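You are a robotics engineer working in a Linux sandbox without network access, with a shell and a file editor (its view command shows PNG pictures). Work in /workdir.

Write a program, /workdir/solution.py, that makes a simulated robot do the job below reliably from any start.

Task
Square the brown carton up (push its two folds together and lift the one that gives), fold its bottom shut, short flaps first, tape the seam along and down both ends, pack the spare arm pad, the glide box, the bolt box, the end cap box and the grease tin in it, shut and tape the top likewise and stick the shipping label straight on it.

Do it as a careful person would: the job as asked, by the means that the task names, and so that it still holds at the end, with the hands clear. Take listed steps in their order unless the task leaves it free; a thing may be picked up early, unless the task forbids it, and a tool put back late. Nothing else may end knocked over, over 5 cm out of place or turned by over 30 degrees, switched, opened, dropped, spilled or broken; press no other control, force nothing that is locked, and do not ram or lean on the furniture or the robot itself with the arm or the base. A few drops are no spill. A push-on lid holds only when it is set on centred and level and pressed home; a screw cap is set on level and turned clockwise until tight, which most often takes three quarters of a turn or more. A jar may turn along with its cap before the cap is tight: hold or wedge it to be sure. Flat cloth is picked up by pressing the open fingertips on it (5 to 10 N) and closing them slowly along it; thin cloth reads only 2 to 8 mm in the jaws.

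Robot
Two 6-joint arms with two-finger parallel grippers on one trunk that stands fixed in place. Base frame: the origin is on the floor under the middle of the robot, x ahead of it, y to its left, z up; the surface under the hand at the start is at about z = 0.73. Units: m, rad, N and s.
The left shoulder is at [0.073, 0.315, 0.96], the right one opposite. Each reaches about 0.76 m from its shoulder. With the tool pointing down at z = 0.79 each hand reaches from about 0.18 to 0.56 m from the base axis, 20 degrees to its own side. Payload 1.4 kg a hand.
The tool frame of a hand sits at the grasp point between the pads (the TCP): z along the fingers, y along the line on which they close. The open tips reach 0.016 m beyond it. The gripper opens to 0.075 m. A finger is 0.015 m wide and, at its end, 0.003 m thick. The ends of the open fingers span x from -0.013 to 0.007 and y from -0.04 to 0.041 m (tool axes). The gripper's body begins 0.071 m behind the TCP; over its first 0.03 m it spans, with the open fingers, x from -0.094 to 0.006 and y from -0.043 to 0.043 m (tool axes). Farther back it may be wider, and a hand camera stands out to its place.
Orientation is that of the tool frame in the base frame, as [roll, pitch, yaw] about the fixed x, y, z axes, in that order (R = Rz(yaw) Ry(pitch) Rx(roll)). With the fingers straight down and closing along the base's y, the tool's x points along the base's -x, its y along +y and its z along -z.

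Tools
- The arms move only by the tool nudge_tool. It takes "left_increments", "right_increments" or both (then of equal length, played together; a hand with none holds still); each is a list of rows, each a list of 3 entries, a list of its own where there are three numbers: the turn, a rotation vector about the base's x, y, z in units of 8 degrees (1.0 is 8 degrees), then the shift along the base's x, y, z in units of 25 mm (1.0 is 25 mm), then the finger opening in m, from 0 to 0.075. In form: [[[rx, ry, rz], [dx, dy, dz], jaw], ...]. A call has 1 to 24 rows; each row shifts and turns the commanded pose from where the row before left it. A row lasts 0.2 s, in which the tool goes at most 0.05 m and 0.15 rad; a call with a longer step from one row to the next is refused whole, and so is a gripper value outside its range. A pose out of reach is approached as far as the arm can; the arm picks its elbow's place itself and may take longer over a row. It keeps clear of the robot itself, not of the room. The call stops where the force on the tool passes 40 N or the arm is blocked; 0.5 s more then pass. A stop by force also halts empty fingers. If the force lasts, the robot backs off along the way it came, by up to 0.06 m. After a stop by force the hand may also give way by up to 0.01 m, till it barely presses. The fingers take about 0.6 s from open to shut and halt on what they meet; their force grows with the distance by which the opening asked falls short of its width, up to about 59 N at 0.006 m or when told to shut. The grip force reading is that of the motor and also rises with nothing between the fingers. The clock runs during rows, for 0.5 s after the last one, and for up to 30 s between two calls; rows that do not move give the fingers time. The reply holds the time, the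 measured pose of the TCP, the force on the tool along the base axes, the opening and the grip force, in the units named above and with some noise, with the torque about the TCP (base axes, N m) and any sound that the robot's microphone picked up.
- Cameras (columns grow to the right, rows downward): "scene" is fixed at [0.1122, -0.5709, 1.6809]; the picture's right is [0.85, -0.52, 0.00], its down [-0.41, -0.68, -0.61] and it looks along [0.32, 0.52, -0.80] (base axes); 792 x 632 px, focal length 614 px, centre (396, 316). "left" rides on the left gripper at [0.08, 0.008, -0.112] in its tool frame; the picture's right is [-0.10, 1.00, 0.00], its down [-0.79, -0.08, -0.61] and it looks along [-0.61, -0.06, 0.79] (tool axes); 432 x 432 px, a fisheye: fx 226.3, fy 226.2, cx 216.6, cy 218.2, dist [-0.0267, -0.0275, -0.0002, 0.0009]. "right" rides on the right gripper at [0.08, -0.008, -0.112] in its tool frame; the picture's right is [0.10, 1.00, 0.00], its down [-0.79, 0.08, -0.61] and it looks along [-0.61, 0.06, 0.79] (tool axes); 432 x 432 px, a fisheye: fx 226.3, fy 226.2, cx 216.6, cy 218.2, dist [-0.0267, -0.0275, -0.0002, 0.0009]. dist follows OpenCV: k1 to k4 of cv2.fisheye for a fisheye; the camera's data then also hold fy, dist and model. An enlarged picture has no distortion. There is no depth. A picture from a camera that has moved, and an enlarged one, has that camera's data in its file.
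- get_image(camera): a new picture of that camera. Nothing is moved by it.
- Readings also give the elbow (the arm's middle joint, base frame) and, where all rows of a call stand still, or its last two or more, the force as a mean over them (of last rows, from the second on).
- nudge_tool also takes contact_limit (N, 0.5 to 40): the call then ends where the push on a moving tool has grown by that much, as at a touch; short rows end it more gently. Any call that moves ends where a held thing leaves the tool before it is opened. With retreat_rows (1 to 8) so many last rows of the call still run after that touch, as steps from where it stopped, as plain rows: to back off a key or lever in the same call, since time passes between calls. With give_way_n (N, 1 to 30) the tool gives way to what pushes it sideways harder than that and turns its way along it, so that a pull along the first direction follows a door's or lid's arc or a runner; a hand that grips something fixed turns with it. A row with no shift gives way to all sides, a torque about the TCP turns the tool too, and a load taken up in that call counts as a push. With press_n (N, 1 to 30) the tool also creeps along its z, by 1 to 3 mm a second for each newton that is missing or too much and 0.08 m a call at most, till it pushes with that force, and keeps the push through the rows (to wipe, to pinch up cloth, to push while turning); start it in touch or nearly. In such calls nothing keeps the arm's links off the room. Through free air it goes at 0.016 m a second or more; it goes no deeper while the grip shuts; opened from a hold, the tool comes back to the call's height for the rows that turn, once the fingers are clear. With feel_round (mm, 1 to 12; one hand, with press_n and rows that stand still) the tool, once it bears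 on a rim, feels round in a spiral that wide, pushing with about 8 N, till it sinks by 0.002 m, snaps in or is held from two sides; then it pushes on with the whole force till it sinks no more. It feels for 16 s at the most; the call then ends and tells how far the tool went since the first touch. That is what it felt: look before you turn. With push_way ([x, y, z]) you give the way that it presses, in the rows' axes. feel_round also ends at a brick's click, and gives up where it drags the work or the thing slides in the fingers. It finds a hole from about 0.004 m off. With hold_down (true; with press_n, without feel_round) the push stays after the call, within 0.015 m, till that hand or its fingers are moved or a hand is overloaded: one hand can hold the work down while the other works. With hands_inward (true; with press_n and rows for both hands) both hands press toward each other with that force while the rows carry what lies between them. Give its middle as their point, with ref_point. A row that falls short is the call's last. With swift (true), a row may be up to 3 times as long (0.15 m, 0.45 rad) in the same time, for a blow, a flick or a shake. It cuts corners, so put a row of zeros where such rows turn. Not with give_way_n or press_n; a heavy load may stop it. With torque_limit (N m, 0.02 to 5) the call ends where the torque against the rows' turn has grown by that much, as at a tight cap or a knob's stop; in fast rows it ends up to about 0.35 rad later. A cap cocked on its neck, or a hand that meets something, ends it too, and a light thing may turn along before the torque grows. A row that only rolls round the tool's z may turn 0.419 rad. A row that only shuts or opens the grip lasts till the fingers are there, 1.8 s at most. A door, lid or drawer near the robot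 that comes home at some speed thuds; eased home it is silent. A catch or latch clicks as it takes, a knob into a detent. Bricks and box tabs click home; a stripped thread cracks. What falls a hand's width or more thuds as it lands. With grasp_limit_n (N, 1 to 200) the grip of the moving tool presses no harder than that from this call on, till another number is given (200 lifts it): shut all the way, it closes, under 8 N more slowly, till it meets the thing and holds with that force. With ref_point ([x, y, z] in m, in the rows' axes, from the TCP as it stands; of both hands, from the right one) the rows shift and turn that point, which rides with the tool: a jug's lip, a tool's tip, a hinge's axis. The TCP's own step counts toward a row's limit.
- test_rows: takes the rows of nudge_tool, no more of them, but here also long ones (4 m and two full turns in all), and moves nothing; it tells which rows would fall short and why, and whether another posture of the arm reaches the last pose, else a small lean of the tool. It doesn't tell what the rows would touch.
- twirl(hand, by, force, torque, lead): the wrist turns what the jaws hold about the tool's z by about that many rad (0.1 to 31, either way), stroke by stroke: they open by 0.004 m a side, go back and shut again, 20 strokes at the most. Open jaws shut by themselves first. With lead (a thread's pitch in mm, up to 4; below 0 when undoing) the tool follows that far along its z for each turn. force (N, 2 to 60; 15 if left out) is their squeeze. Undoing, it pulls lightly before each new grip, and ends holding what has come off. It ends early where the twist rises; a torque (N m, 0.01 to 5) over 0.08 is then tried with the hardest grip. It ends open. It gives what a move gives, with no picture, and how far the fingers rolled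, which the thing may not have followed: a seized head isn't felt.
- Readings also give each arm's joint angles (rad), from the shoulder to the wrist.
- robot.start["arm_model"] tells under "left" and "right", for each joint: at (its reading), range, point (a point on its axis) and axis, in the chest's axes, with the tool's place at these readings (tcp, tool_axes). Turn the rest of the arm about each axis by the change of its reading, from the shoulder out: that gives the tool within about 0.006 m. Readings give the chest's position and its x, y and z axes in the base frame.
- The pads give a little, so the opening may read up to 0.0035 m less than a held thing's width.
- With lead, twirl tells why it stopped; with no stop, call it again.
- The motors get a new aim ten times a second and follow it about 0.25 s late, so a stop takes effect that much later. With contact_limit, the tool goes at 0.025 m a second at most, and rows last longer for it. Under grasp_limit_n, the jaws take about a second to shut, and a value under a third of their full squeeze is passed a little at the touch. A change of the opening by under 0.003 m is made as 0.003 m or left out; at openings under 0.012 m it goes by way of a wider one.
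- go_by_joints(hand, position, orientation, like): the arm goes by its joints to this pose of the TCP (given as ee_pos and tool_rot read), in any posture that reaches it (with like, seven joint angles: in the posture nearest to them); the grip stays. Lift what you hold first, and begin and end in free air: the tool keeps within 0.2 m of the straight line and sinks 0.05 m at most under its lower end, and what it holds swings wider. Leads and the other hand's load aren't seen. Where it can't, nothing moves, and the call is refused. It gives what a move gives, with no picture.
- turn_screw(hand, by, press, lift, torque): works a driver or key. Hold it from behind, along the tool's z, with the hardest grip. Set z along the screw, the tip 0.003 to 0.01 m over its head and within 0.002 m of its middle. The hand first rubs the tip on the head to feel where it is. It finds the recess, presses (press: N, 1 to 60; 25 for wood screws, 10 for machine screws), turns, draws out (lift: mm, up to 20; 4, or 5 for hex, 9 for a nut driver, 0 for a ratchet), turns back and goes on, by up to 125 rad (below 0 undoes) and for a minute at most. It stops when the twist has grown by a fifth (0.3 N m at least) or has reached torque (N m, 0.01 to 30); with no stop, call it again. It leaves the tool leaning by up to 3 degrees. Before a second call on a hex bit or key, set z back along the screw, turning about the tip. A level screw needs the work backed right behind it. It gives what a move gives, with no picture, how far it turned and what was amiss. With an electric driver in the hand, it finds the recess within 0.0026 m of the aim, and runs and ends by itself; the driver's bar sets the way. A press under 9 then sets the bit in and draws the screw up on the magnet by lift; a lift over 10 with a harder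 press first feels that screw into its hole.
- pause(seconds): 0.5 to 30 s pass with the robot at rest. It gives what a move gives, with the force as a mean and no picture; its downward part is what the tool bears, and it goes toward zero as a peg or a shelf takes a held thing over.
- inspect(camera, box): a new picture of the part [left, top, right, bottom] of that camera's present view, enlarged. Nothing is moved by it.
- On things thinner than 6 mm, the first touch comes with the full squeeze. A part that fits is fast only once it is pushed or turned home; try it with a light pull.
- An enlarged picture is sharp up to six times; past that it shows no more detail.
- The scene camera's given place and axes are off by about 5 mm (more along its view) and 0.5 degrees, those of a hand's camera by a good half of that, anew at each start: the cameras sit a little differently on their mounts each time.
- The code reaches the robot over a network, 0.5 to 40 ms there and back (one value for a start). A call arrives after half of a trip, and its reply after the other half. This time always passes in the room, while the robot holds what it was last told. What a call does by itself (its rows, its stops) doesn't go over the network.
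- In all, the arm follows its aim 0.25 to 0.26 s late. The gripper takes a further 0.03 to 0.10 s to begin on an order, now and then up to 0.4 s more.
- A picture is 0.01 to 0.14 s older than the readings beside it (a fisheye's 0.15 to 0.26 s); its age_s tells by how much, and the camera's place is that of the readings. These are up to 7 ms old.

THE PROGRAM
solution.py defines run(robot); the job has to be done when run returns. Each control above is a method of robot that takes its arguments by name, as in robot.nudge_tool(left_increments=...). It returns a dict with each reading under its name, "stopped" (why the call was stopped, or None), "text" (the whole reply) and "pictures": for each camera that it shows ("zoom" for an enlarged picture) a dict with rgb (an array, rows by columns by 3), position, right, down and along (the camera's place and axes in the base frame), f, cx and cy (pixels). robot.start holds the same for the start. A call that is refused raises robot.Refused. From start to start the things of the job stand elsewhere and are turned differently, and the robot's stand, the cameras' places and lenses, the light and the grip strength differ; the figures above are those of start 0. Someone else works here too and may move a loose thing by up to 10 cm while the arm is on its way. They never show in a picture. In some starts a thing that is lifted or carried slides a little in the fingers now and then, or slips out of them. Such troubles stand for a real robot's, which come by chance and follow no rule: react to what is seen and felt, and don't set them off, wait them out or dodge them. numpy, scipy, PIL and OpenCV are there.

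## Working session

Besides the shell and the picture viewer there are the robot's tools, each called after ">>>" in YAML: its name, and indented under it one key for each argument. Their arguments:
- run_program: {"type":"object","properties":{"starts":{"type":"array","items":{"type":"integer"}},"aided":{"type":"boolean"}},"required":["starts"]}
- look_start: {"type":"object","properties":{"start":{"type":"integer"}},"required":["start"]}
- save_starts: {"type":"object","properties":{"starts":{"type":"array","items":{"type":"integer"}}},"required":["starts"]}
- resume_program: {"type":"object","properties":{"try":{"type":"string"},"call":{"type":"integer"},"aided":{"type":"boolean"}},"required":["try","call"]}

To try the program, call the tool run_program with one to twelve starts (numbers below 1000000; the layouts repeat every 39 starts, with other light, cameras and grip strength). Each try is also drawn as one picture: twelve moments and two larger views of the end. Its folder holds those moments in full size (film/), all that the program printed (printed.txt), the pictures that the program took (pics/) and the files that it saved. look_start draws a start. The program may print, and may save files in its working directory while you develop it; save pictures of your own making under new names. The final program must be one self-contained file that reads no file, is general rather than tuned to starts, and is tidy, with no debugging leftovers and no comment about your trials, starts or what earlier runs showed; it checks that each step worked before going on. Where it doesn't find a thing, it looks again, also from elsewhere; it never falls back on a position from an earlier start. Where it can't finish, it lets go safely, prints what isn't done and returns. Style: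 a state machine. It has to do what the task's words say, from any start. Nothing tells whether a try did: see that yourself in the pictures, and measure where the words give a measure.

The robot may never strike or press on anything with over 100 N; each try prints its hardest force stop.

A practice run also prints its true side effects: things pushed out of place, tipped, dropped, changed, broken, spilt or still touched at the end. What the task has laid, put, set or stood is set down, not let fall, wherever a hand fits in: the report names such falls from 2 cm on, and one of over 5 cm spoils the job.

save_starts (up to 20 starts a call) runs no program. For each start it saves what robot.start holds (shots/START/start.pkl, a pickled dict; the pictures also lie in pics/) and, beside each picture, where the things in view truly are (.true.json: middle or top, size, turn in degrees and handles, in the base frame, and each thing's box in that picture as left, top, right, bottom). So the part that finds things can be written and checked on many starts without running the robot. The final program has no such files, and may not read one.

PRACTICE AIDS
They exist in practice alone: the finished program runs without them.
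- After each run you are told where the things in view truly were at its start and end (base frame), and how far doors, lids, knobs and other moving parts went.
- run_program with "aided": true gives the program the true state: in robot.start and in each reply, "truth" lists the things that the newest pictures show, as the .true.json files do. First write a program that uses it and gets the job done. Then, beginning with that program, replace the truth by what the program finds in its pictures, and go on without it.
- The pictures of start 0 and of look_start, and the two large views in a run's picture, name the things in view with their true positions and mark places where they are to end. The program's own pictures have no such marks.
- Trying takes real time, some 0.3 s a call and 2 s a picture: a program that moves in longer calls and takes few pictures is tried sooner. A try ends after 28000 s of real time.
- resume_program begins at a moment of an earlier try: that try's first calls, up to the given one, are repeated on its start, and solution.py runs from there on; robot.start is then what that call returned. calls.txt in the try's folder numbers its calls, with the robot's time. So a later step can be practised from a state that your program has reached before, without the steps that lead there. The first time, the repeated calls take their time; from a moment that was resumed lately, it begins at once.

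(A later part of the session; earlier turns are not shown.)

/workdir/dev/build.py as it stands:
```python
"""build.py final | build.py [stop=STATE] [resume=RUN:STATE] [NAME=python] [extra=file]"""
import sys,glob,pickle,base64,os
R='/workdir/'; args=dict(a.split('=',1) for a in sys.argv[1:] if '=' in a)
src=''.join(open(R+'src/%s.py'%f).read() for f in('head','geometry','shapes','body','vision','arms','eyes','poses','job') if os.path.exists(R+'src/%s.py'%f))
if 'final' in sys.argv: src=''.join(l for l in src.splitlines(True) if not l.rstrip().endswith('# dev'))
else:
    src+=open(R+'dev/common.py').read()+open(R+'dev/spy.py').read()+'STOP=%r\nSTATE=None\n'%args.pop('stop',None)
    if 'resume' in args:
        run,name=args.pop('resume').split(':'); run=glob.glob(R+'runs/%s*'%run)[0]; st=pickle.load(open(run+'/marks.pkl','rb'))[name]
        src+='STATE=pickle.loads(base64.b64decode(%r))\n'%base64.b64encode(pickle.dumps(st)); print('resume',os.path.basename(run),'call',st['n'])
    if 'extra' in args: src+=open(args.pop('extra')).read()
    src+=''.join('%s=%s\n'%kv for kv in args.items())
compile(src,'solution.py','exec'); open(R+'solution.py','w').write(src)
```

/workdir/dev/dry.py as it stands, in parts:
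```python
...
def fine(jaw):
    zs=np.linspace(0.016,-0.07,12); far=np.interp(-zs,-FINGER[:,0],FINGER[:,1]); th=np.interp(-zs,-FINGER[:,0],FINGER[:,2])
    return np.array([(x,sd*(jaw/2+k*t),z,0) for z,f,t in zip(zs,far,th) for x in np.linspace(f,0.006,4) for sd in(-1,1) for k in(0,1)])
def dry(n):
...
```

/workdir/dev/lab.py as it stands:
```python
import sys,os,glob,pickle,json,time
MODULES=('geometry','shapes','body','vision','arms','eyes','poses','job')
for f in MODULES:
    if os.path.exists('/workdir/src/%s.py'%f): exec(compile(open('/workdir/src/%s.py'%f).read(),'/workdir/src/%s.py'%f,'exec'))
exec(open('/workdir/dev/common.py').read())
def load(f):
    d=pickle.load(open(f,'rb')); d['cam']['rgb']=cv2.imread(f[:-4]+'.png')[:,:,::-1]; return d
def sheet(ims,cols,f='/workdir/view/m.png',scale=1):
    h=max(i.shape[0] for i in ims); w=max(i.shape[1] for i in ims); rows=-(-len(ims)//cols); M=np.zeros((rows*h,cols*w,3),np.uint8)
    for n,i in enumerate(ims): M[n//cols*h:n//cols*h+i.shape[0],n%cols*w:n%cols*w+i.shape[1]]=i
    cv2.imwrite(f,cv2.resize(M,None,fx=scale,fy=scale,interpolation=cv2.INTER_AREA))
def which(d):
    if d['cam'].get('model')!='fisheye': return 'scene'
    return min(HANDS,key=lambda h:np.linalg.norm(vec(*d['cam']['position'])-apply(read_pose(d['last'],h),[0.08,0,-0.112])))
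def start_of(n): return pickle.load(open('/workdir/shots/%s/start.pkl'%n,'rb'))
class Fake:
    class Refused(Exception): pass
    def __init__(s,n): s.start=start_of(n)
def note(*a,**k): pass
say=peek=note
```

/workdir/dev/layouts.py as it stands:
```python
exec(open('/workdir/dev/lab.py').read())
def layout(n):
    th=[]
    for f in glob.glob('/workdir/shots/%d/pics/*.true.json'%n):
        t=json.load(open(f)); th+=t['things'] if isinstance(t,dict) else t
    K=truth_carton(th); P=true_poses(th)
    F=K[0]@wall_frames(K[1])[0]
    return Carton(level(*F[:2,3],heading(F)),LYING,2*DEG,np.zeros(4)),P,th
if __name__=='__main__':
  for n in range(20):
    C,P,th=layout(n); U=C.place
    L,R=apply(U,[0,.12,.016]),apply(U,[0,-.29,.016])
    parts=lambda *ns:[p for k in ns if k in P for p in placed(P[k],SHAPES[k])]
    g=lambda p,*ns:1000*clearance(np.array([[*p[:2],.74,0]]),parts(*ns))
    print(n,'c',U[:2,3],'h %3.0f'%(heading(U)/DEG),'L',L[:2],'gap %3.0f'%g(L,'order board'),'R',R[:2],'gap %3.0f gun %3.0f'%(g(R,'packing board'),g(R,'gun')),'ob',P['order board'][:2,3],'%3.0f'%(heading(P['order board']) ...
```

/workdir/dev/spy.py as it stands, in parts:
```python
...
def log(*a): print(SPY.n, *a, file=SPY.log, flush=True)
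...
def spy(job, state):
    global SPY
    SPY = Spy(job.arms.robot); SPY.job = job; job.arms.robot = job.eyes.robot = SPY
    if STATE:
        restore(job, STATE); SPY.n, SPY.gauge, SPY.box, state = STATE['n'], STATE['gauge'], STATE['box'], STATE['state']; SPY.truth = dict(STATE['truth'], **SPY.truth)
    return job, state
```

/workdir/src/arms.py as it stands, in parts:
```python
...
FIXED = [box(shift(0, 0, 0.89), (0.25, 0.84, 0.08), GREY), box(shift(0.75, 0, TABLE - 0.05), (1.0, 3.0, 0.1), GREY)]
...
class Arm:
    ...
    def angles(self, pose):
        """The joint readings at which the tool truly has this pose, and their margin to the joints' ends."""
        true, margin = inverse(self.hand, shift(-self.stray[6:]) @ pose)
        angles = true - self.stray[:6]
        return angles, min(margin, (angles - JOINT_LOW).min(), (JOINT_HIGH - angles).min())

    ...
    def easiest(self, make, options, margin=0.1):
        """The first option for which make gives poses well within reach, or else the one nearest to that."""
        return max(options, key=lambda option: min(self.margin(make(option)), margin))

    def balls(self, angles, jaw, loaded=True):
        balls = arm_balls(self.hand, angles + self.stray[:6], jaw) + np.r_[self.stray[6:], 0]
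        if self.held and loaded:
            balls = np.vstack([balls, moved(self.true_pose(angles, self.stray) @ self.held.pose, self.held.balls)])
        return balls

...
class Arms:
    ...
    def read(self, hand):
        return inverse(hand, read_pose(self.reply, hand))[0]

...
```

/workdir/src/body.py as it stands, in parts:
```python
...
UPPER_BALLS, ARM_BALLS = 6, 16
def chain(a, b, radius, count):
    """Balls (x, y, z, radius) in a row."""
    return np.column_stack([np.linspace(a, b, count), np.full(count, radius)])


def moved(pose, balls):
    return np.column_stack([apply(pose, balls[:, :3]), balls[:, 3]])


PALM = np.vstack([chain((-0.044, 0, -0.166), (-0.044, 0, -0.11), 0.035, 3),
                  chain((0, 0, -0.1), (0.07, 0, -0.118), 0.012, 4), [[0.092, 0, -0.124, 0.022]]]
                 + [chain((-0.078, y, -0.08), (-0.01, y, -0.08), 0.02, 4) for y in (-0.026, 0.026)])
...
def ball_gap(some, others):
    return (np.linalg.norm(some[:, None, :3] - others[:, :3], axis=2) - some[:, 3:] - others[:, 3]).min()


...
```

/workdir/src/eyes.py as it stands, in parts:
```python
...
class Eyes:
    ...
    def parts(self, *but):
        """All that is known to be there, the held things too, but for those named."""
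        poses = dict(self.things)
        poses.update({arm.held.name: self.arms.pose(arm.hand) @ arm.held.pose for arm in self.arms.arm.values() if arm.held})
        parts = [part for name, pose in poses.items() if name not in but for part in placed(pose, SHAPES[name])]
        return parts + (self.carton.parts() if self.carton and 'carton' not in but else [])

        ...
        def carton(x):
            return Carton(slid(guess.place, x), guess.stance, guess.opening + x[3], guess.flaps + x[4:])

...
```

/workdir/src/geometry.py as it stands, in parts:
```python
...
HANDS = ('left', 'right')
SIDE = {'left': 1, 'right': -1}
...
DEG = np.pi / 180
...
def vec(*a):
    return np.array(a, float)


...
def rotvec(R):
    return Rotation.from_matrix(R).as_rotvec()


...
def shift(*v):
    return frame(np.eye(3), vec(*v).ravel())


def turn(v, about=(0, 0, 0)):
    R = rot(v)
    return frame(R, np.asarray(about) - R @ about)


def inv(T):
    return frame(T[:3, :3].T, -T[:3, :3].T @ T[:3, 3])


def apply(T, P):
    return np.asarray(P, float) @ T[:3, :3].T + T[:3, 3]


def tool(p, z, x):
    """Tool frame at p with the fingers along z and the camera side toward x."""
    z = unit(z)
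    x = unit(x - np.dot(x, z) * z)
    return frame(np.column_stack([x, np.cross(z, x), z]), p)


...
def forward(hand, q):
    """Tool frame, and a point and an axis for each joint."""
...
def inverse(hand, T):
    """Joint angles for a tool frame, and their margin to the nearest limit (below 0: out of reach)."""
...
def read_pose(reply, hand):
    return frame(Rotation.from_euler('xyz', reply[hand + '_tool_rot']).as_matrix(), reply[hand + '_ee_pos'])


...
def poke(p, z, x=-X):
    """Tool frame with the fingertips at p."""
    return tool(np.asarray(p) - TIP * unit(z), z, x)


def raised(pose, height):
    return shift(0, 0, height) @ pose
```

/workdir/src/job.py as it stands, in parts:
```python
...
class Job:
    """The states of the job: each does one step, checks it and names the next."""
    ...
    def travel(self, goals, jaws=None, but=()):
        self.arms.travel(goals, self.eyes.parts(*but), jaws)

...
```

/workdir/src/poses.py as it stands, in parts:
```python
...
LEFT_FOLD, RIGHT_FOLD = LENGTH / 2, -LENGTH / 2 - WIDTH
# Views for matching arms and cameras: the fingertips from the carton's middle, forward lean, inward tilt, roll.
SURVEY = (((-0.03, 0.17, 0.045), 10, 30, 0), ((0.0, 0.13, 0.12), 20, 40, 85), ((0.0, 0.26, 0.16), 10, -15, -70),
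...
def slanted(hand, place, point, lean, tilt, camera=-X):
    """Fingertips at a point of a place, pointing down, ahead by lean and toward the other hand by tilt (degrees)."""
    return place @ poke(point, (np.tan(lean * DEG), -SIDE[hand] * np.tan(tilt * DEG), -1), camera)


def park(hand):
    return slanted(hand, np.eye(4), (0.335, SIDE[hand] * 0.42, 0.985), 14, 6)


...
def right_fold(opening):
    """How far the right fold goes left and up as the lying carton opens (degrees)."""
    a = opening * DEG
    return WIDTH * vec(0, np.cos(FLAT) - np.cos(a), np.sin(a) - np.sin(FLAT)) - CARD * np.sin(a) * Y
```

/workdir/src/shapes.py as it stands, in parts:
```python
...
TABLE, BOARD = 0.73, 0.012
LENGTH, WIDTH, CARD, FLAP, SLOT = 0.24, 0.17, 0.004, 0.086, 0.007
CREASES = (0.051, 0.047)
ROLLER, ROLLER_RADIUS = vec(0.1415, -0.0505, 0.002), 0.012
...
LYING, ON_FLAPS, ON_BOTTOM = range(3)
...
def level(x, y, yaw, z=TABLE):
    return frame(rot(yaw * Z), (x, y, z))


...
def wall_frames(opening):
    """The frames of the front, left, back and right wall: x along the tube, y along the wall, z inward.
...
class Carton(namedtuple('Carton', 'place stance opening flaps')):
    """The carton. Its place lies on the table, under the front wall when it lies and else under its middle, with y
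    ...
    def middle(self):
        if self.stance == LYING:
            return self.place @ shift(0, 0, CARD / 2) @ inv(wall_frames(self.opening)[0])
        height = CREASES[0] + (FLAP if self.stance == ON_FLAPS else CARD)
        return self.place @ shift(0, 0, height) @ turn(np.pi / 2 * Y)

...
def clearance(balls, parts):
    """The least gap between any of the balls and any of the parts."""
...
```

```bash
cd /workdir; dev/l '' 330 | sed 's/ bot 0.*top [^ ]*//'
```

```text
## 062_start15
20 survey met 0.73 gauge  -2.6  -1.5   0.0 mm -0.1 deg | spare -1 -0 -1 | glide -1 1 -0 | bolt  -1 1 0 | end c -1 0 -0 | greas -0 1 0 | label -0 0 -0 | order -1 0 -0 | feede -2 -0 -0 | packi -1 -0 -0 | gun -2 -0 0
20 == centre t=31
21 carton met [0.83] at 0.489 0.169 4 open 2 flaps 0/-0/-0/0 err [-1.5 -0.4 0.4] -0.2 tilt 0 open 2.0
25 carton met [0.56] at 0.493 0.169 4 open 2 flaps 0/-0/0/-0 err [ 1.4 -0.6 -0.1] -0.6 tilt 0 open 2.0
28    dragged l dp [-10 -9 1] F [ 0.5 1.3 -4.5] jaw 0.0
28    dragged r dp [ 3 -8 4] F [-0.3 1.2 -4.8] jaw 0.0
30 == squeeze t=53
34 carton met [0.60] at 0.499 0.182 2 open 2 flaps -0/-0/0/-0 err [-0.5 0.3 -0. ] 0.2 tilt -0 open 2.0
38 touch left [ 9.3 130.4 4.1] right [ -2.8 -299.5 -0.5] leans {l:4 r:4}
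42 ready right [ -2. -297. 6.4] over 6.94
43 clamp left [ 8. 130.2 0.7] right [ 0.7 -281.9 11.5] span 412.12
45    f4 closer 22.2 T[0.504 0.105 0.737] a[1.00 0.00 -0.00] b0 tilt 0 open 2.0 F [ 0 -3 -2] [1 0 2]
46    trouble T[0.504 0.105 0.737] a[1.00 0.00 -0.00] b0 tilt 0 open 2.0 F [ 0 -3 -2] [1 0 2]
## 062_start16
20 survey met 0.73 gauge  -3.9   2.4   0.0 mm  0.5 deg | spare -0 -1 -2 | glide 1 0 -2 | bolt  1 -1 -7 | end c 1 1 -1 | greas -0 0 0 | label 1 -1 0 | gun 0 -1 0 | packi 1 -0 -0 | feede 0 -1 -0 | order 1 0 -0
20 == centre t=31
21 carton met [0.86] at 0.504 0.004 -13 open 2 flaps -0/0/0/0 err [ 1.2 -2.2 -0.4] 0.0 tilt 0 open 2.0
25 carton met [0.75] at 0.504 0.005 -13 open 2 flaps -0/0/0/-0 err [ 1.6 -1.1 -0.1] -0.0 tilt 0 open 2.0
28    dragged l dp [ 8 -4 0] F [-0.5 0.5 -3.4] jaw 0.0
28    dragged r dp [-20 1 2] F [ 2.2 -0.4 -4.9] jaw 0.0
30 == squeeze t=52
34 carton met [0.74] at 0.505 0.007 -13 open 2 flaps 0/0/1/-0 err [ 2.5 1.6 -0. ] -0.2 tilt 0 open 2.0
38 touch left [ -1.1 129.3 -0.8] right [ 2.2 -298.7 0.8] leans {l:4 r:4}
42 ready right [ 0.8 -298.7 10.3] over 9.42
43 clamp left [ -1.4 129. -1.3] right [ 2.5 -282.7 12.6] span 411.74
45    f4 closer 4.4 T[0.488 -0.069 0.737] a[0.97 -0.23 0.00] b-13 tilt -0 open 2.0 F [-1 -4 -5] [1 4 1]
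47    f7 closer 6.4 T[0.488 -0.068 0.738] a[0.97 -0.23 0.00] b-13 tilt -0 open 2.0 F [-1 -8 -5] [1 7 1]
49    f7 closer 6.2 T[0.488 -0.068 0.750] a[0.97 -0.23 -0.00] b-13 tilt -4 open 2.0 F [-1 -7 -5] [1 7 1]
51    f10 closer 8.8 T[0.489 -0.068 0.751] a[0.97 -0.22 -0.00] b-13 tilt -4 open 2.0 F [ -2 -11 -5] [ 2 10 0]
53    f13 closer 12.8 T[0.489 -0.067 0.751] a[0.97 -0.23 0.00] b-13 tilt 0 open 11.7 F [ -2 -14 -5] [ 3 12 1]
57    gave closer 20.2 T[0.492 -0.054 0.784] a[0.97 -0.23 -0.00] b-13 tilt -1 open 34.0 F [-1 -6 -5] [0 4 2]
59    upright T[0.504 0.006 0.824] a[0.97 -0.24 -0.01] b-14 tilt -2 open 83.8 F [ 0 -3 -5] [ 0 2 -1]
61    let down T[0.483 -0.064 0.764] a[0.97 -0.25 -0.00] b-15 tilt 0 open 20.8 F [ 0 -1 -5] [0 0 1]
61 == None t=86
## 062_start17
20 survey met 0.76 gauge  -2.3   4.0  -0.1 mm  0.0 deg | spare -5 1 -2 | glide -4 1 -0 | bolt  -4 1 -1 | end c -3 1 -0 | greas -3 1 0 | label -2 -1 1 | feede -2 -1 1 | packi -2 -1 0 | order -4 1 -0 | gun -3 -0 1
20 == centre t=30
21 carton met [0.72] at 0.438 0.107 33 open 2 flaps 0/-0/-0/0 err [-3.3 -0.8 0.1] -0.1 tilt 0 open 2.0
25 carton met [0.62] at 0.439 0.108 33 open 2 flaps 1/-0/-0/0 err [-2.9 -0.3 -0.1] 0.1 tilt 0 open 2.0
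28    dragged l dp [-13 0 -1] F [ 1.3 0.1 -3.9] jaw 0.0
28    dragged r dp [10 -1 0] F [-1.1 0.3 -3.9] jaw 0.0
30 == squeeze t=52
34 carton met [0.74] at 0.495 0.103 7 open 2 flaps 0/-0/0/0 err [-1.5 -0.2 -0.1] 0.1 tilt 0 open 2.0
38 touch left [ 6. 131. 1.6] right [ 1.5 -299.9 -1.1] leans {l:4 r:4}
42 ready right [ 1.2 -297.7 7.2] over 8.29
43 clamp left [ 4.9 132. -1.7] right [ 3.1 -284.2 8.2] span 416.19
45    f4 closer 10.7 T[0.508 0.027 0.737] a[0.99 0.10 0.00] b6 tilt -0 open 2.0 F [ 1 -3 -2] [0 3 2]
47    f7 closer 13.5 T[0.507 0.027 0.737] a[1.00 0.10 -0.00] b6 tilt -0 open 2.0 F [ 1 -6 -2] [-1 6 2]
49    f7 closer 13.5 T[0.505 0.027 0.748] a[1.00 0.09 0.00] b5 tilt -3 open 2.0 F [ 1 -6 -2] [-1 6 2]
51    f10 closer 16.1 T[0.505 0.028 0.749] a[1.00 0.09 -0.00] b5 tilt -3 open 2.0 F [ 2 -9 -3] [-1 9 1]
53    f13 closer 19.8 T[0.505 0.028 0.750] a[1.00 0.09 0.00] b5 tilt 0 open 10.9 F [ 2 -12 -3] [-1 12 1]
57    gave closer 14.2 T[0.506 0.034 0.782] a[1.00 0.10 -0.00] b5 tilt -9 open 12.1 F [ 1 -4 -3] [-1 6 0]
59    upright T[0.498 0.096 0.822] a[1.00 0.07 -0.01] b4 tilt -1 open 79.9 F [ 0 -2 -3] [0 2 0]
61    let down T[0.502 0.031 0.763] a[1.00 0.08 -0.00] b4 tilt -0 open 19.9 F [ 0 0 -3] [0 0 0]
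61 == None t=86
```

```bash
cd /workdir; cat > dev/f1.py <<'E'
exec(open('/workdir/dev/lab.py').read())
np.set_printoptions(precision=1)
for run in sorted(glob.glob('/workdir/runs/061*')):
    H=pickle.load(open(run+'/hist.pkl','rb'))
    for h in HANDS:
        rows=[];last=None
        for cmd,r in H:
            c,q=inverse(h,cmd[h])[0],inverse(h,read_pose(r,h))[0]
            if last is not None and np.abs(c-last).max()>0.05: rows.append((c-last,c-q,q))
            last=c
        d,e,q=map(np.array,zip(*rows)); out=[]
        for j in range(6):
            ok=np.abs(d[:,j])>0.06; A=np.column_stack([np.sign(d[ok,j]),np.ones(ok.sum())]); x=np.linalg.lstsq(A,e[ok,j],rcond=None)[0]
            out.append('%4.1f %4.1f ~%3.1f'%(*x*1000,1000*np.std(e[ok,j]-A@x)))
        print(run[-2:],h[0],len(d),' | '.join(out))
E
python3 dev/f1.py
```

```text
t0 l 14  2.7 -0.5 ~4.8 | 22.9 -2.0 ~7.2 | 16.4 -0.6 ~8.6 | 18.3 -2.9 ~6.8 | 16.0 -0.5 ~2.3 | 19.2  1.5 ~6.7
t0 r 13  7.3 -2.0 ~4.0 | 24.8 -1.4 ~3.7 | 17.7 -4.9 ~7.2 | 21.6  3.9 ~6.5 | 19.1  1.4 ~2.1 | 15.7 -1.9 ~5.0
10 l 13  5.7  1.2 ~3.9 | 26.7  0.4 ~5.7 | 16.6 -3.4 ~5.1 | 22.1 -1.7 ~5.0 | 17.0 -0.7 ~2.8 | 14.2 -0.5 ~5.0
10 r 14  3.8  0.2 ~3.5 | 21.6 -0.4 ~3.3 | 16.0 -3.0 ~3.2 | 21.5 -0.2 ~2.8 | 18.7  1.6 ~2.4 | 16.7  1.7 ~5.1
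15 l 13  2.8  2.3 ~2.8 | 18.6  3.7 ~4.4 | 19.7 -8.2 ~4.8 | 20.7  2.4 ~5.4 | 21.1 -1.2 ~2.8 | 13.1 -1.2 ~3.9
15 r 14  3.6  0.6 ~4.1 | 26.2  0.7 ~4.5 | 20.8 -6.0 ~6.4 | 23.7 -0.4 ~7.3 | 17.0 -1.4 ~2.4 | 12.8  2.2 ~4.5
t2 l 13  5.5  0.3 ~2.9 | 23.0  1.7 ~5.4 | 14.8 -3.6 ~7.4 | 21.1 -0.8 ~5.0 | 19.9 -1.1 ~3.7 | 14.3 -0.1 ~4.1
t2 r 13  4.0 -1.8 ~4.7 | 24.2 -1.2 ~6.4 | 19.0 -5.5 ~8.1 | 18.5  1.9 ~3.9 | 20.5  0.8 ~2.0 | 14.9 -0.0 ~3.4
t6 l 14  3.5  0.1 ~3.5 | 21.8  1.3 ~3.7 | 18.5 -5.3 ~4.6 | 22.6 -1.5 ~4.7 | 21.3 -0.3 ~3.1 | 13.4 -1.9 ~6.7
t6 r 14  2.5  1.0 ~3.9 | 30.9 -2.4 ~5.4 | 21.7 -5.4 ~5.9 | 16.1  0.8 ~5.0 | 18.0 -1.0 ~3.3 | 18.6 -0.2 ~5.8
```

```bash
cd /workdir; cat > dev/s2.py <<'E'
exec(open('/workdir/dev/dry.py').read())
j=dry(5); A=j.arms
def pinch(h,C,phi,depth,low):
    i=1 if h=='left' else 3; W=C.middle()@wall_frames(C.opening)[i]; up=W[:3,1]*SIDE[h]; 
    p=apply(W,[-0.133+depth,-SIDE[h]*low,0]); a=W[:3,0]
    return poke(p,np.cos(phi*DEG)*a-np.sin(phi*DEG)*up,-up)
for low in (0,0.02,0.04):
  for phi in (24,30,36,42):
    out=[]
    for x in (0.47,0.50,0.53):
        m=c=t=tb=s=9
        for y in (-0.1,0,0.11):
          for hd in (-6,6):
            for th in (70,85):
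                C=Carton(level(x,y,hd*DEG),LYING,th*DEG,np.zeros(4)); parts=C.parts()
                for h in HANDS:
                    i=1 if h=='left' else 3
                    for depth,jaw in((-0.012,0.04),(0.022,0.04)):
                        T=pinch(h,C,phi,depth,low); q,mm=A[h].angles(T); B=A[h].balls(q,jaw); m=min(m,mm)
                        pts=np.vstack([B[UPPER_BALLS:ARM_BALLS+len(PALM)],moved(T,fine(jaw))])
                        c=min(c,clearance(pts,[p for k,p in enumerate(parts) if k//3!=i])); t=min(t,clearance(B[UPPER_BALLS:],FIXED[:1])); tb=min(tb,clearance(pts,FIXED[1:])); s=min(s,ball_gap(B[:UPPER_BALLS],B[ARM_BALLS:]))
        out.append('m %5.2f c %3.0f trunk %3.0f self %3.0f tab %3.0f'%(m,c*1e3,t*1e3,s*1e3,tb*1e3))
    print(low,phi,*out,sep=' | ')
E
python3 dev/s2.py
```

```text
0 | 24 | m -0.88 c   2 trunk -34 self -10 tab  48 | m -0.24 c   2 trunk -25 self  36 tab  37 | m -0.04 c   2 trunk -12 self  64 tab  36
0 | 30 | m -0.21 c  -1 trunk -13 self  14 tab  63 | m -0.10 c  -1 trunk  -3 self  42 tab  53 | m  0.02 c  -1 trunk  12 self  71 tab  52
0 | 36 | m -0.12 c  -2 trunk   8 self  23 tab  71 | m -0.02 c  -2 trunk  20 self  53 tab  69 | m  0.09 c  -2 trunk  37 self  82 tab  69
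0 | 42 | m -0.03 c  -9 trunk   1 self  36 tab  71 | m  0.07 c  -9 trunk  29 self  66 tab  71 | m  0.18 c  -9 trunk  58 self  96 tab  71
0.02 | 24 | m -1.01 c   2 trunk -43 self  -2 tab  34 | m -0.48 c   2 trunk -44 self  37 tab  18 | m -0.21 c   2 trunk -16 self  67 tab  17
0.02 | 30 | m -0.29 c  -2 trunk -24 self  23 tab  47 | m -0.09 c  -2 trunk -20 self  50 tab  35 | m  0.03 c  -2 trunk   3 self  77 tab  33
0.02 | 36 | m -0.14 c -14 trunk  -5 self  29 tab  52 | m -0.03 c -14 trunk   4 self  58 tab  51 | m  0.09 c -14 trunk  26 self  86 tab  50
0.02 | 42 | m -0.06 c -16 trunk  13 self  40 tab  52 | m  0.05 c -16 trunk  29 self  69 tab  52 | m  0.17 c -16 trunk  51 self  98 tab  52
0.04 | 24 | m -1.01 c   2 trunk -61 self  12 tab  24 | m -0.61 c   2 trunk -43 self  44 tab   1 | m -0.34 c   2 trunk -15 self  72 tab  -2
0.04 | 30 | m -0.56 c  -2 trunk -42 self  25 tab  33 | m -0.20 c  -2 trunk -29 self  56 tab  17 | m  0.00 c  -2 trunk  -1 self  83 tab  15
0.04 | 36 | m -0.13 c -14 trunk -24 self  38 tab  33 | m -0.02 c -14 trunk  -8 self  65 tab  32 | m  0.10 c -14 trunk  19 self  93 tab  31
0.04 | 42 | m -0.07 c -19 trunk  -3 self  47 tab  34 | m  0.05 c -19 trunk  17 self  75 tab  34 | m  0.17 c -19 trunk  42 self 103 tab  34
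```

```bash
cd /workdir; python3 - <<'E'
s=open('/workdir/dev/s2.py').read()
s=s.replace("for low in (0,0.02,0.04)","for low,dep in ((0,0.018),(-0.02,0.016))").replace("(24,30,36,42)","(26,30,34)").replace("(0.47,0.50,0.53)","(0.49,0.505,0.52)").replace("(-0.1,0,0.11)","(-0.05,0.04)").replace("(0.022,0.04)","(dep,0.04)").replace("(-6,6)","(-4,4)")
exec(s)
E
```

```text
0 | 26 | m -0.08 c   3 trunk -16 self  50 tab  48 | m -0.03 c   3 trunk -11 self  62 tab  43 | m  0.02 c   3 trunk  -2 self  75 tab  41
0 | 30 | m -0.05 c  -1 trunk  -1 self  53 tab  58 | m  0.00 c  -1 trunk   5 self  66 tab  54 | m  0.05 c  -1 trunk  14 self  80 tab  52
0 | 34 | m -0.01 c  -2 trunk  14 self  58 tab  69 | m  0.04 c  -2 trunk  20 self  72 tab  65 | m  0.10 c  -2 trunk  29 self  85 tab  63
-0.02 | 26 | m -0.09 c   2 trunk   2 self  42 tab  66 | m -0.04 c   2 trunk   5 self  56 tab  62 | m  0.01 c   2 trunk  11 self  69 tab  60
-0.02 | 30 | m -0.04 c  -1 trunk  16 self  47 tab  77 | m  0.00 c  -1 trunk  20 self  61 tab  73 | m  0.05 c  -1 trunk  27 self  75 tab  71
-0.02 | 34 | m  0.01 c  -1 trunk  23 self  54 tab  87 | m  0.06 c  -1 trunk  36 self  68 tab  83 | m  0.11 c  -1 trunk  43 self  82 tab  82
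```

```bash
cd /workdir; sed -n 1,12p dev/body.py | cut -c1-260; cat >> src/poses.py <<'E'


def cradle(place, opening, lean, out=0.0):
    """The right hand's open jaws over the lying carton's upper right corner."""
    tilt = np.interp(opening, (40, 90), (25, 32))
    sin, cos = np.sin(tilt * DEG), np.cos(tilt * DEG)
    sunk = np.interp(opening, (60, 90), (1, 0)) * CRADLE_JAW * sin * sin / cos
    corner = vec(0, RIGHT_FOLD, 0.014) + right_fold(opening)
    return slanted('right', place, corner + (0, CRADLE_JAW / 2 * cos + sunk - out, -CRADLE_JAW / 2 * sin), lean, tilt)


def on_back_wall(place, opening, lean, height=0.0):
    """The left fingertips on top of the lying carton."""
    a = opening * DEG
    return slanted('left', place, (0, -0.03 - WIDTH * np.cos(a), CARD + (CARD + WIDTH) * np.sin(a) + height), lean, 15)


def pinch(hand, middle, opening, slope, depth):
    """Jaws round the edge of a short flap of the open tube, sloping down to the front wall by so many degrees."""
    wall = middle @ wall_frames(opening)[2 - SIDE[hand]]
    way = vec(np.cos(slope * DEG), -SIDE[hand] * np.sin(slope * DEG), 0)
    return wall @ poke((depth - CREASES[1] - FLAP, 0, 0), way, -SIDE[hand] * Y)


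def on_flap(angle, reach, half, crease, off):
    """How far from the standing carton's middle, and how high over it, fingertips are that touch a flap."""
    sin, cos = np.sin(angle * DEG), np.cos(angle * DEG)
    return half - reach * sin + off * cos, crease + reach * cos + off * sin


def on_short_flap(hand, centre, angle, lean, reach=None, off=0.007):
    y, z = on_flap(angle, reach or np.interp(angle, (0, 60, 140), (0.068, 0.062, 0.054)), LENGTH / 2, CREASES[1], off)
    return slanted(hand, centre, (-0.015, SIDE[hand] * y, z), lean, np.interp(angle, (90, 140), (25, 5)))


def on_long_flap(hand, centre, angle, reach, lean, off=0.007):
    """The left hand works the back flap and the right hand the front one."""
    x, z = on_flap(angle, reach, WIDTH / 2, CREASES[0], off)
    if hand == 'left':
        return slanted(hand, centre, (x, 0.06, z), lean, 45, Y)
    return slanted(hand, centre, (-x, 0.06, z), 35 + lean / 2, 30)


def on_both_flaps(centre, angle):
    """The left hand's pose and opening for holding both long flaps down."""
    x, z = on_flap(angle, 0.064, WIDTH / 2, CREASES[0], 0.007)
    return slanted('left', centre, (0, 0.06, z), 0, 45, Y), min(0.075, 2 * x - 0.003)


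def brace(centre, height):
    """The left fingertips on the shut carton, beside the gun's way."""
    return slanted('left', centre, (0.06, 0.08, LID + height), -35, 55, Y)


def rolling(centre, y, z, pitch):
    """The gun with its roller at a point over the seam, trailing its nose, which points down by so many degrees."""
    return centre @ shift(0, y, z) @ turn(-np.pi / 2 * Z) @ turn(pitch * DEG * Y) @ turn(np.pi / 2 * X) @ shift(-ROLLER)


def on_long_wall(hand, place, height, out=0.0):
    """Shut fingertips against the middle of a long wall of the standing carton."""
    swing, roll = dict(left=(45, 20), right=(20, 60))[hand]
    side, sin, cos = SIDE[hand], np.sin(50 * DEG), np.cos(50 * DEG)
    way = vec(-side * cos, -side * sin * np.sin(swing * DEG), -sin * np.cos(swing * DEG))
    return place @ poke((side * (WIDTH / 2 + 0.009 + out), 0, height), way, -place[0, :3]) @ turn(roll * DEG * Z)
E
python3 - <<'E'
p='/workdir/src/poses.py'; s=open(p).read()
s=s.replace("# Views for","""LID, END, CRADLE_JAW = CREASES[0] + CARD, LENGTH / 2 + CARD, 0.06
CARRYING_GRIP = tool((-0.075, -0.015, -0.004), (np.tan(10 * DEG), 0, -1), -X)
TAPING_GRIP = tool((-0.075, -0.015, -0.004), (np.tan(12 * DEG), 0, -1), X)
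GUN_BALLS = np.vstack([chain((-0.14, -0.015, 0), (-0.03, -0.015, 0), 0.019, 6),
                       chain(ROLLER - 0.016 * Z, ROLLER + 0.016 * Z, 0.014, 3), [[0.11, -0.025, 0, 0.028]],
                       [(0.036 + 0.03 * np.cos(a), 0.0095 + 0.03 * np.sin(a), 0, 0.028) for a in np.arange(8) * np.pi / 4]])
# Views for""",1)
open(p,'w').write(s)
E
cat > dev/s3.py <<'E'
exec(open('/workdir/dev/dry.py').read())
j=dry(5); A=j.arms; r=ROLLER_RADIUS
gunb=moved(inv(TAPING_GRIP),GUN_BALLS)
def score(x,y,yaw,h):
    U=level(x,y,yaw*DEG,TABLE+h); out={}
    def pair(tag,L,R,jl=0,gun=False):
        ql,ml=A['left'].angles(L); qr,mr=A['right'].angles(R); bl,br=A['left'].balls(ql,jl),A['right'].balls(qr,0.022*gun)
        if gun: br=np.vstack([br,moved(R,gunb)])
        n=ARM_BALLS+len(PALM); g=min(ball_gap(bl[:n],br),ball_gap(bl,br[:n]))
        if gun: g=ball_gap(bl,br)
        t=min(clearance(b[UPPER_BALLS:],FIXED[:1]) for b in(bl,br)); s=min(ball_gap(b[:UPPER_BALLS],b[ARM_BALLS:]) for b in(bl,br))
        for k,v in(('L',ml/8),('R',mr/8),('gap',g+0.005),('trunk',t),('self',s)): out[tag+k]=min(out.get(tag+k,9),v)
    E=lambda hd,mk:mk(A[hd].easiest(mk,range(0,60,4)))
    for a in(0,90,150): pair('short',*[E(hd,lambda f:on_short_flap(hd,U,a,f)) for hd in HANDS])
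    for a,rr,o in((0,.1,.025),(0,.07,.007),(50,.07,.007),(90,.066,.007)): pair('long',*[E(hd,lambda f:on_long_flap(hd,U,a,rr,f,o)) for hd in HANDS])
    H,jw=on_both_flaps(U,90); G=lambda y,z,a:rolling(U,y,z,a)@TAPING_GRIP
    for k in((-END-r-.025,.01,88),(-END-r,.001,88),(-END-r,.065,88),(-.01,.067,80)): pair('start',H,G(*k),jw,True)
    pair('start',raised(on_both_flaps(U,50)[0],0.03),park('right'),0.07)
    for k in((-.01,.067,80),(.06,.067,55),(.11,.067,36),(END+r,.06,26),(END+r,-.003,25),(END+r,-.003,60),(END+r+.02,-.003,40)): pair('end',brace(U,0.003),G(*k),0,True)
    k=min(out,key=out.get); return out[k],k
for h in(0.137,0.055):
  for y in(-0.06,-0.03,0,0.03,0.06):
    R=[(score(x,y,yaw,h),x,yaw) for x in np.arange(0.36,0.53,0.02) for yaw in range(36,76,4)]; R.sort(reverse=True)
    print(h,y,' | '.join('%.0f %s x%.2f %d'%(s[0]*1000,s[1],x,yaw) for s,x,yaw in R[:5]))
E
time python3 dev/s3.py
```

```text
def chain(a, b, r, n):
    return np.column_stack([np.linspace(a, b, n), np.full(n, r)])
HAND_BALLS = np.vstack([chain((-0.044, 0, -0.166), (-0.044, 0, -0.11), 0.035, 3), chain((0, 0, -0.1), (0.095, 0, -0.125), 0.016, 4)]
    + [chain((-0.078, y, -0.08), (-0.01, y, -0.08), 0.02, 4) for y in (-0.026, 0.026)]
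    + [chain((-0.003, 0, 0.008), (-0.015, 0, -0.05), 0.012, 4), chain((-0.012, 0, -0.012), (-0.06, 0, -0.055), 0.014, 4)])
GUN_BALLS = np.vstack([chain((-0.14, -0.015, 0), (-0.03, -0.015, 0), 0.019, 6), chain((0.1415, -0.0505, -0.016), (0.1415, -0.0505, 0.016), 0.014, 3), chain((0.11, -0.025, -0.01), (0.11, -0.025, 0.01), 0.026, 2)]
    + [[[0.036 + 0.028 * np.cos(a), 0.009 + 0.028 * np.sin(a), 0, 0.03] for a in np.arange(8) * np.pi / 4]])
def placed(T, balls):
    return np.column_stack([apply(T, balls[:, :3]), balls[:, 3]])
def arm_balls(hand, T):
    _, p, _ = forward(hand, inverse(hand, T)[0])
    return np.vstack([chain(p[1], p[2], 0.05, 7), chain(p[2], p[3], 0.045, 7), chain(p[3], p[4], 0.04, 3), placed(T, HAND_BALLS)])
0.137 -0.06 15 longgap x0.48 48 | 15 longgap x0.46 56 | 15 longgap x0.48 52 | 15 longgap x0.46 60 | 15 longgap x0.44 44
0.137 -0.03 15 longgap x0.44 56 | 15 longgap x0.50 52 | 15 longgap x0.48 56 | 15 longgap x0.46 56 | 15 longgap x0.44 48
0.137 0 15 longgap x0.44 56 | 15 longgap x0.44 64 | 15 longgap x0.46 60 | 15 longgap x0.48 52 | 15 longgap x0.50 52
0.137 0.03 15 longgap x0.46 56 | 15 longgap x0.48 56 | 15 longgap x0.44 60 | 15 longgap x0.46 60 | 13 shortR x0.44 64
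0.137 0.06 13 endgap x0.44 64 | 9 endtrunk x0.42 68 | 9 endtrunk x0.42 64 | 9 endtrunk x0.40 68 | 9 endtrunk x0.40 72
0.055 -0.06 -9 endtrunk x0.52 36 | -20 endtrunk x0.52 40 | -21 endtrunk x0.50 36 | -26 endtrunk x0.50 40 | -27 endtrunk x0.52 44
0.055 -0.03 -8 endtrunk x0.52 36 | -19 endtrunk x0.52 40 | -21 endtrunk x0.50 36 | -26 endtrunk x0.50 40 | -26 endtrunk x0.52 44
0.055 0 -14 endgap x0.52 36 | -19 endtrunk x0.52 40 | -20 endtrunk x0.50 36 | -26 endtrunk x0.52 44 | -26 endtrunk x0.50 40
0.055 0.03 -18 endtrunk x0.52 40 | -25 endtrunk x0.52 44 | -26 endtrunk x0.50 40 | -28 endtrunk x0.52 48 | -32 endtrunk x0.50 48
0.055 0.06 -25 endtrunk x0.52 44 | -28 endtrunk x0.52 48 | -32 endtrunk x0.50 44 | -32 endtrunk x0.50 56 | -32 endtrunk x0.48 56
real	0m27.587s
user	0m27.719s
sys	0m0.048s
```

```bash
cd /workdir; python3 - <<'E'
exec(open('/workdir/dev/s3.py').read().split('for h in(0.137')[0])
U=level(.458,-.037,49*DEG,TABLE+0.055)
for k in((.06,.067,55),(.11,.067,36),(END+r,.06,26),(END+r,-.003,25),(END+r,-.003,60)):
    T=rolling(U,*k)@TAPING_GRIP; q,m=A['right'].angles(T); b=np.vstack([A['right'].balls(q,0.022),moved(T,gunb)]); c=[clearance(x[None],FIXED[:1]) for x in b]; i=np.argmin(c)
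    print(k,'m %.2f'%m,'tcp',T[:3,3],'ball',i,b[i],'%.3f'%c[i], 'knuckle',forward('right',q)[1][4],'wrist',forward('right',q)[1][3])
E
grep -h -i "body\|reach" runs/05[89]*/log.txt | cut -c1-250 | head; grep -A45 "MARK hold" runs/059*/log.txt | cut -c1-150 | tail -32; grep -h -i "body" runs/*/log.txt | cut -c1-220 | sort | uniq | head -8
```

```text
(0.06, 0.067, 55) m 0.83 tcp [0.345 0.069 1.05 ] ball 0 [ 0.069 -0.282  0.96   0.05 ] -0.020 knuckle [ 0.211 -0.017  1.113] wrist [ 0.176 -0.082  1.127]
(0.11, 0.067, 36) m 0.80 tcp [0.262 0.141 1.008] ball 0 [ 0.063 -0.28   0.96   0.05 ] -0.020 knuckle [0.114 0.066 1.054] wrist [ 0.104 -0.006  1.066]
(0.136, 0.06, 26) m 0.66 tcp [0.224 0.174 0.972] ball 0 [ 0.061 -0.28   0.96   0.05 ] -0.020 knuckle [0.071 0.104 1.006] wrist [0.069 0.031 1.016]
(0.136, -0.003, 25) m 0.45 tcp [0.223 0.176 0.906] ball 15 [0.069 0.106 0.938 0.04 ] -0.032 knuckle [0.069 0.106 0.938] wrist [0.067 0.033 0.949]
(0.136, -0.003, 60) m 0.76 tcp [0.301 0.108 0.987] ball 0 [ 0.067 -0.281  0.96   0.05 ] -0.020 knuckle [0.171 0.017 1.054] wrist [ 0.147 -0.051  1.069]
   unreachable right 1 [ 0.29   1.203  0.24   1.638  0.531 -0.473]
   ! 412 nudge_tool {'right hand out of reach, approached as far as the arm can': 'row 2 (row 2: joint 4 at its end (1 is at the shoulder); short by 0.024 m and 0.07 rad)'}
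   unreachable right 2 [-0.694  0.544  1.074  1.56   0.206  1.397]
   ! 448 nudge_tool {'right hand out of reach, approached as far as the arm can': 'row 3 (row 3: joint 4 at its end (1 is at the shoulder); short by 0.006 m and 0.0 rad)'}
   [  -0. -130.   44.] [1.1 5.8 0.6] rip
   [  -1. -131.   57.] [ 1.4  0.9 -0.2] 
   [  -0. -133.   71.] [ 1.9  0.4 -0.3] 
   [  -2. -112.   68.] [ 1.8  0.2 -0.2] 
   [ -7. -95.  63.] [ 1.7  0.7 -7. ] rip
   [ -7. -78.  62.] [ 2.1  0.8 -7.7] rip
   [ -9. -58.  63.] [ 3.   0.8 -8.4] rip
   [ -9. -37.  63.] [ 3.8  0.7 -9.6] rip
   [ -8. -18.  63.] [ 3.7  0.7 -9.5] rip
   [-7.  1. 63.] [ 3.6  0.8 -9.4] rip
   [-8. 20. 63.] [  5.2   0.2 -11.5] 
   [-9. 40. 63.] [ 3.1  0.2 -8.7] rip
   [-10.  57.  62.] [ 2.2  0.5 -7.2] rip
   [-9. 79. 61.] [ 1.1  0.8 -5.5] 
     s16_gun K [ 0.459 -0.037  0.782] a[0. 0. 1.] b[ 0.77 -0.64  0.  ] open 89 bot:90/90/90/90 top:90/88/90/90
    gun moved [ 1.419 -6.633 -7.475]
   [-13.  89.  66.] [ 2.2  0.7 -6.8] 
   [ -8. 114.  66.] [ 1.5  0.8 -6.2] snap, rip
   [-11. 113.  70.] [1.6 0.2 1. ] 
   [-10. 129.  71.] [1.3 0.3 1.1] 
   [-11. 136.  60.] [1.3 0.3 0.9] 
   [ -8. 138.  43.] [0.8 0.8 1.5] 
   [-11. 129.  45.] [ 0.5 -1.8  0.7] rip
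   [-13. 128.  46.] [ 0.6 -4.7  0.7] 
   [-14. 128.  22.] [ 1.  -5.1 -0.4] rip
   [-14. 129.   4.] [ 1.2 -5.2 -0.5] 
   [-12. 127.   0.] [ 1.3 -4.4 -0.1] snap, rip
   [ -8. 164.   5.] [1.  0.4 0.9] 
   ! 492 nudge_tool {'heard': 'snap'}
     s17_all K [ 0.458 -0.037  0.782] a[-0. -0.  1.] b[ 0.77 -0.64  0.  ] open 89 bot:90/90/90/90 top:90/90/90/90
MARK park call 495
     s18_gun K [ 0.458 -0.037  0.782] a[-0. -0.  1.] b[ 0.77 -0.64  0.  ] open 89 bot:90/90/90/90 top:90/90/90/90
   ! 23 nudge_tool {'left hand out of reach, approached as far as the arm can': "row 8 (row 8: the arm would meet the robot's body; short by 0.041 m and 0.035 rad)"}
   ! 24 nudge_tool {'left hand out of reach, approached as far as the arm can': "row 1 (row 1: the arm would meet the robot's body; short by 0.027 m and 0.035 rad)"}
   ! 25 nudge_tool {'left hand out of reach, approached as far as the arm can': "row 1 (row 1: the arm would meet the robot's body; short by 0.044 m and 0.14 rad)"}
   ! 28 nudge_tool {'right hand out of reach, approached as far as the arm can': "row 11 (row 11: the arm would meet the robot's body; short by 0.005 m and 0.0 rad)"}
   ! 31 nudge_tool {'left hand out of reach, approached as far as the arm can': "row 2 (row 2: the arm would meet the robot's body; short by 0.003 m and 0.017 rad)"}
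   ! 32 nudge_tool {'left hand out of reach, approached as far as the arm can': "row 1 (row 1: the arm would meet the robot's body; short by 0.044 m and 0.105 rad)"}
   ! 56 nudge_tool {'left hand out of reach, approached as far as the arm can': "row 6 (row 6: the arm would meet the robot's body; short by 0.01 m and 0.087 rad)", 'right hand out of reach, approached as far as the arm
   ! 57 nudge_tool {'left hand out of reach, approached as far as the arm can': "row 1 (row 1: the arm would meet the robot's body; short by 0.018 m and 0.105 rad)", 'right hand out of reach, approached as far as the ar
```

```bash
cd /workdir; ls runs/062_start16/film; python3 - <<'E'
import cv2,glob
f=sorted(glob.glob('/workdir/runs/062_start16/film/*.png')); a=cv2.imread(f[-1]); b=cv2.imread(f[-2]); print(a.shape,b.shape)
import numpy as np
h=460; cv2.imwrite('/workdir/view/m.png',np.hstack([cv2.resize(i,(int(i.shape[1]*h/i.shape[0]),h),interpolation=cv2.INTER_AREA) for i in (a,b)]))
E
```

```text
00_0s.png
01_3s.png
02_13s.png
03_29s.png
04_40s.png
05_47s.png
06_54s.png
07_59s.png
08_66s.png
09_77s.png
10_82s.png
11_86s.png
(400, 640, 3) (400, 640, 3)
```

View /workdir/view/m.png

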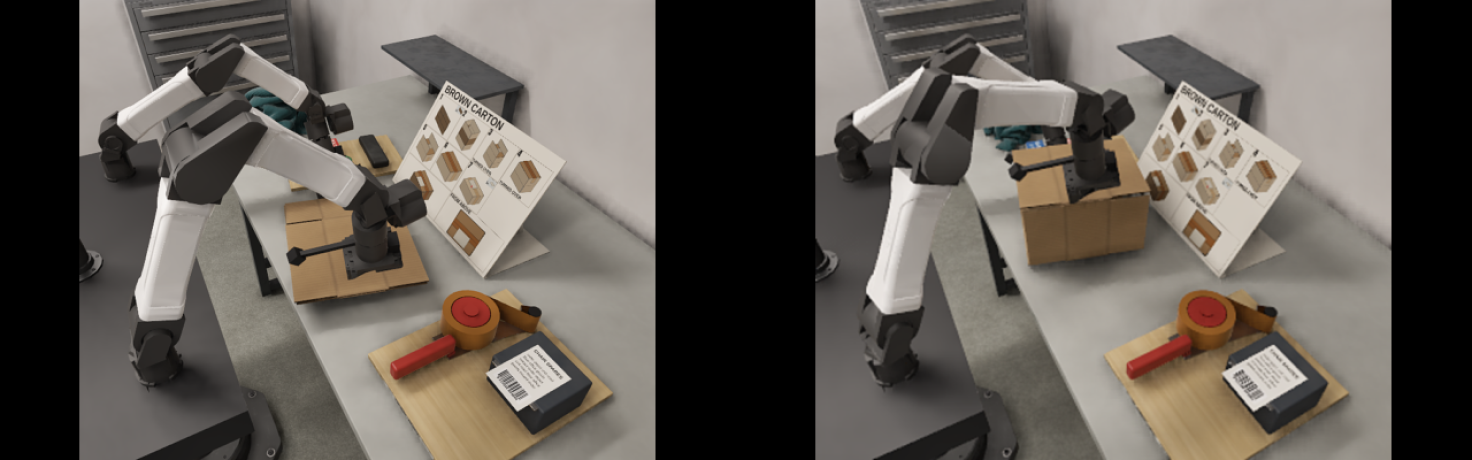

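```bash
cd /workdir; sed -i 's/^FIXED = .*/FIXED = [box(shift(-0.1, 0, 0.865), (0.45, 1.0, 0.05), GREY), box(shift(0.75, 0, TABLE - 0.05), (1.0, 3.0, 0.1), GREY)]/' src/arms.py; python3 - <<'E'
exec(open('/workdir/dev/s3.py').read().split('for h in(0.137')[0])
for y in(-0.05,-0.025,0,0.025,0.05):
    R=[(min(score(x,y,yaw,h) for h in(0.137,0.055)),x,yaw) for x in np.arange(0.42,0.51,0.02) for yaw in range(44,72,4)]; R.sort(reverse=True)
    print(y,' | '.join('%.0f %s x%.2f %d'%(s[0]*1000,s[1],x,yaw) for s,x,yaw in R[:7]))
for y in(-0.05,-0.025,0,0.025,0.05): print(y,[['%.0f %s'%(s[0]*1000,s[1]) for s in [score(x,y,56+y*130,h) for h in(0.137,0.055)]] for x in(0.44,0.45,0.46)])
E
```

```text
-0.05 8 endtrunk x0.48 44 | 8 endtrunk x0.46 44 | 8 endtrunk x0.48 48 | 8 endtrunk x0.50 48 | 8 endtrunk x0.50 52 | 6 endgap x0.50 44 | 4 endtrunk x0.48 52
-0.025 8 endtrunk x0.48 48 | 8 endtrunk x0.50 52 | 8 endtrunk x0.50 48 | 4 endtrunk x0.48 52 | 3 shortR x0.50 56 | -1 endtrunk x0.46 48 | -1 endgap x0.48 44
0 8 endtrunk x0.50 52 | 4 shortR x0.50 56 | 4 endtrunk x0.48 52 | 2 endgap x0.50 48 | -1 endgap x0.48 48 | -4 endtrunk x0.48 56 | -4 endgap x0.46 48
0.025 3 endgap x0.50 52 | 2 shortR x0.50 56 | -1 endgap x0.48 52 | -4 endtrunk x0.48 56 | -7 endtrunk x0.46 52 | -7 endtrunk x0.48 60 | -13 endgap x0.50 48
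0.05 -4 shortR x0.50 56 | -4 endtrunk x0.48 56 | -7 endtrunk x0.48 60 | -15 endtrunk x0.46 56 | -15 endgap x0.50 52 | -17 endtrunk x0.46 64 | -17 endtrunk x0.46 60
-0.05 [['15 longgap', '-16 endtrunk'], ['15 longgap', '-8 endtrunk'], ['15 longgap', '-4 endtrunk']]
-0.025 [['14 shortR', '-17 endtrunk'], ['14 shortR', '-16 endtrunk'], ['13 shortR', '-7 endtrunk']]
0 [['15 longgap', '-17 endtrunk'], ['14 shortR', '-17 endtrunk'], ['13 shortR', '-15 endtrunk']]
0.025 [['15 longgap', '-17 endtrunk'], ['15 longgap', '-17 endtrunk'], ['15 longgap', '-17 endtrunk']]
0.05 [['15 endgap', '-17 endtrunk'], ['15 longgap', '-17 endtrunk'], ['11 shortR', '-17 endtrunk']]
```

```bash
cd /workdir; cat > dev/x_probe.py <<'E'

def run(robot):
    job=Job(robot); spy(job,''); A=job.arms
    A.travel({h:park(h) for h in HANDS},[])
    def test(h,poses):
        rows=[];last=A[h].told
        for T in poses:
            rows.append([(rotvec(T[:3,:3]@last[:3,:3].T)/(8*DEG)).tolist(),((T-last)[:3,3]/0.025).tolist(),0.022]); last=T
        r=robot.test_rows(**{h+'_increments':rows}); return r
    for x,y,yaw in((.46,-.04,49),(.44,0,56),(.44,.04,62)):
        U=level(x,y,yaw*DEG,TABLE+0.055)
        for al in(25,32):
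            zs=np.arange(0.06,-0.06,-0.01); P=[rolling(U,0,0.12,70)@TAPING_GRIP]+[rolling(U,END+0.012,z,al)@TAPING_GRIP for z in zs]
            r=test('right',P); log(x,y,yaw,al,r['text'][:260].replace('\n',' / '))
            log('   model',[int(1000*clearance(A['right'].balls(A['right'].angles(T)[0],0.022)[UPPER_BALLS:],FIXED[:1])) for T in P])
    for x in(0.06,0.11,0.13,0.15):
        P=[poke((x,0,z),(-1,0,-1.5),-Y) for z in np.arange(0.93,0.85,-0.005)]
        r=test('right',[poke((.25,-.1,1),(0,0,-1),-Y)]+P); log(x,r['text'][:200].replace('\n',' / '))
E
python3 dev/build.py extra=dev/x_probe.py
```

```text
(no output)
```

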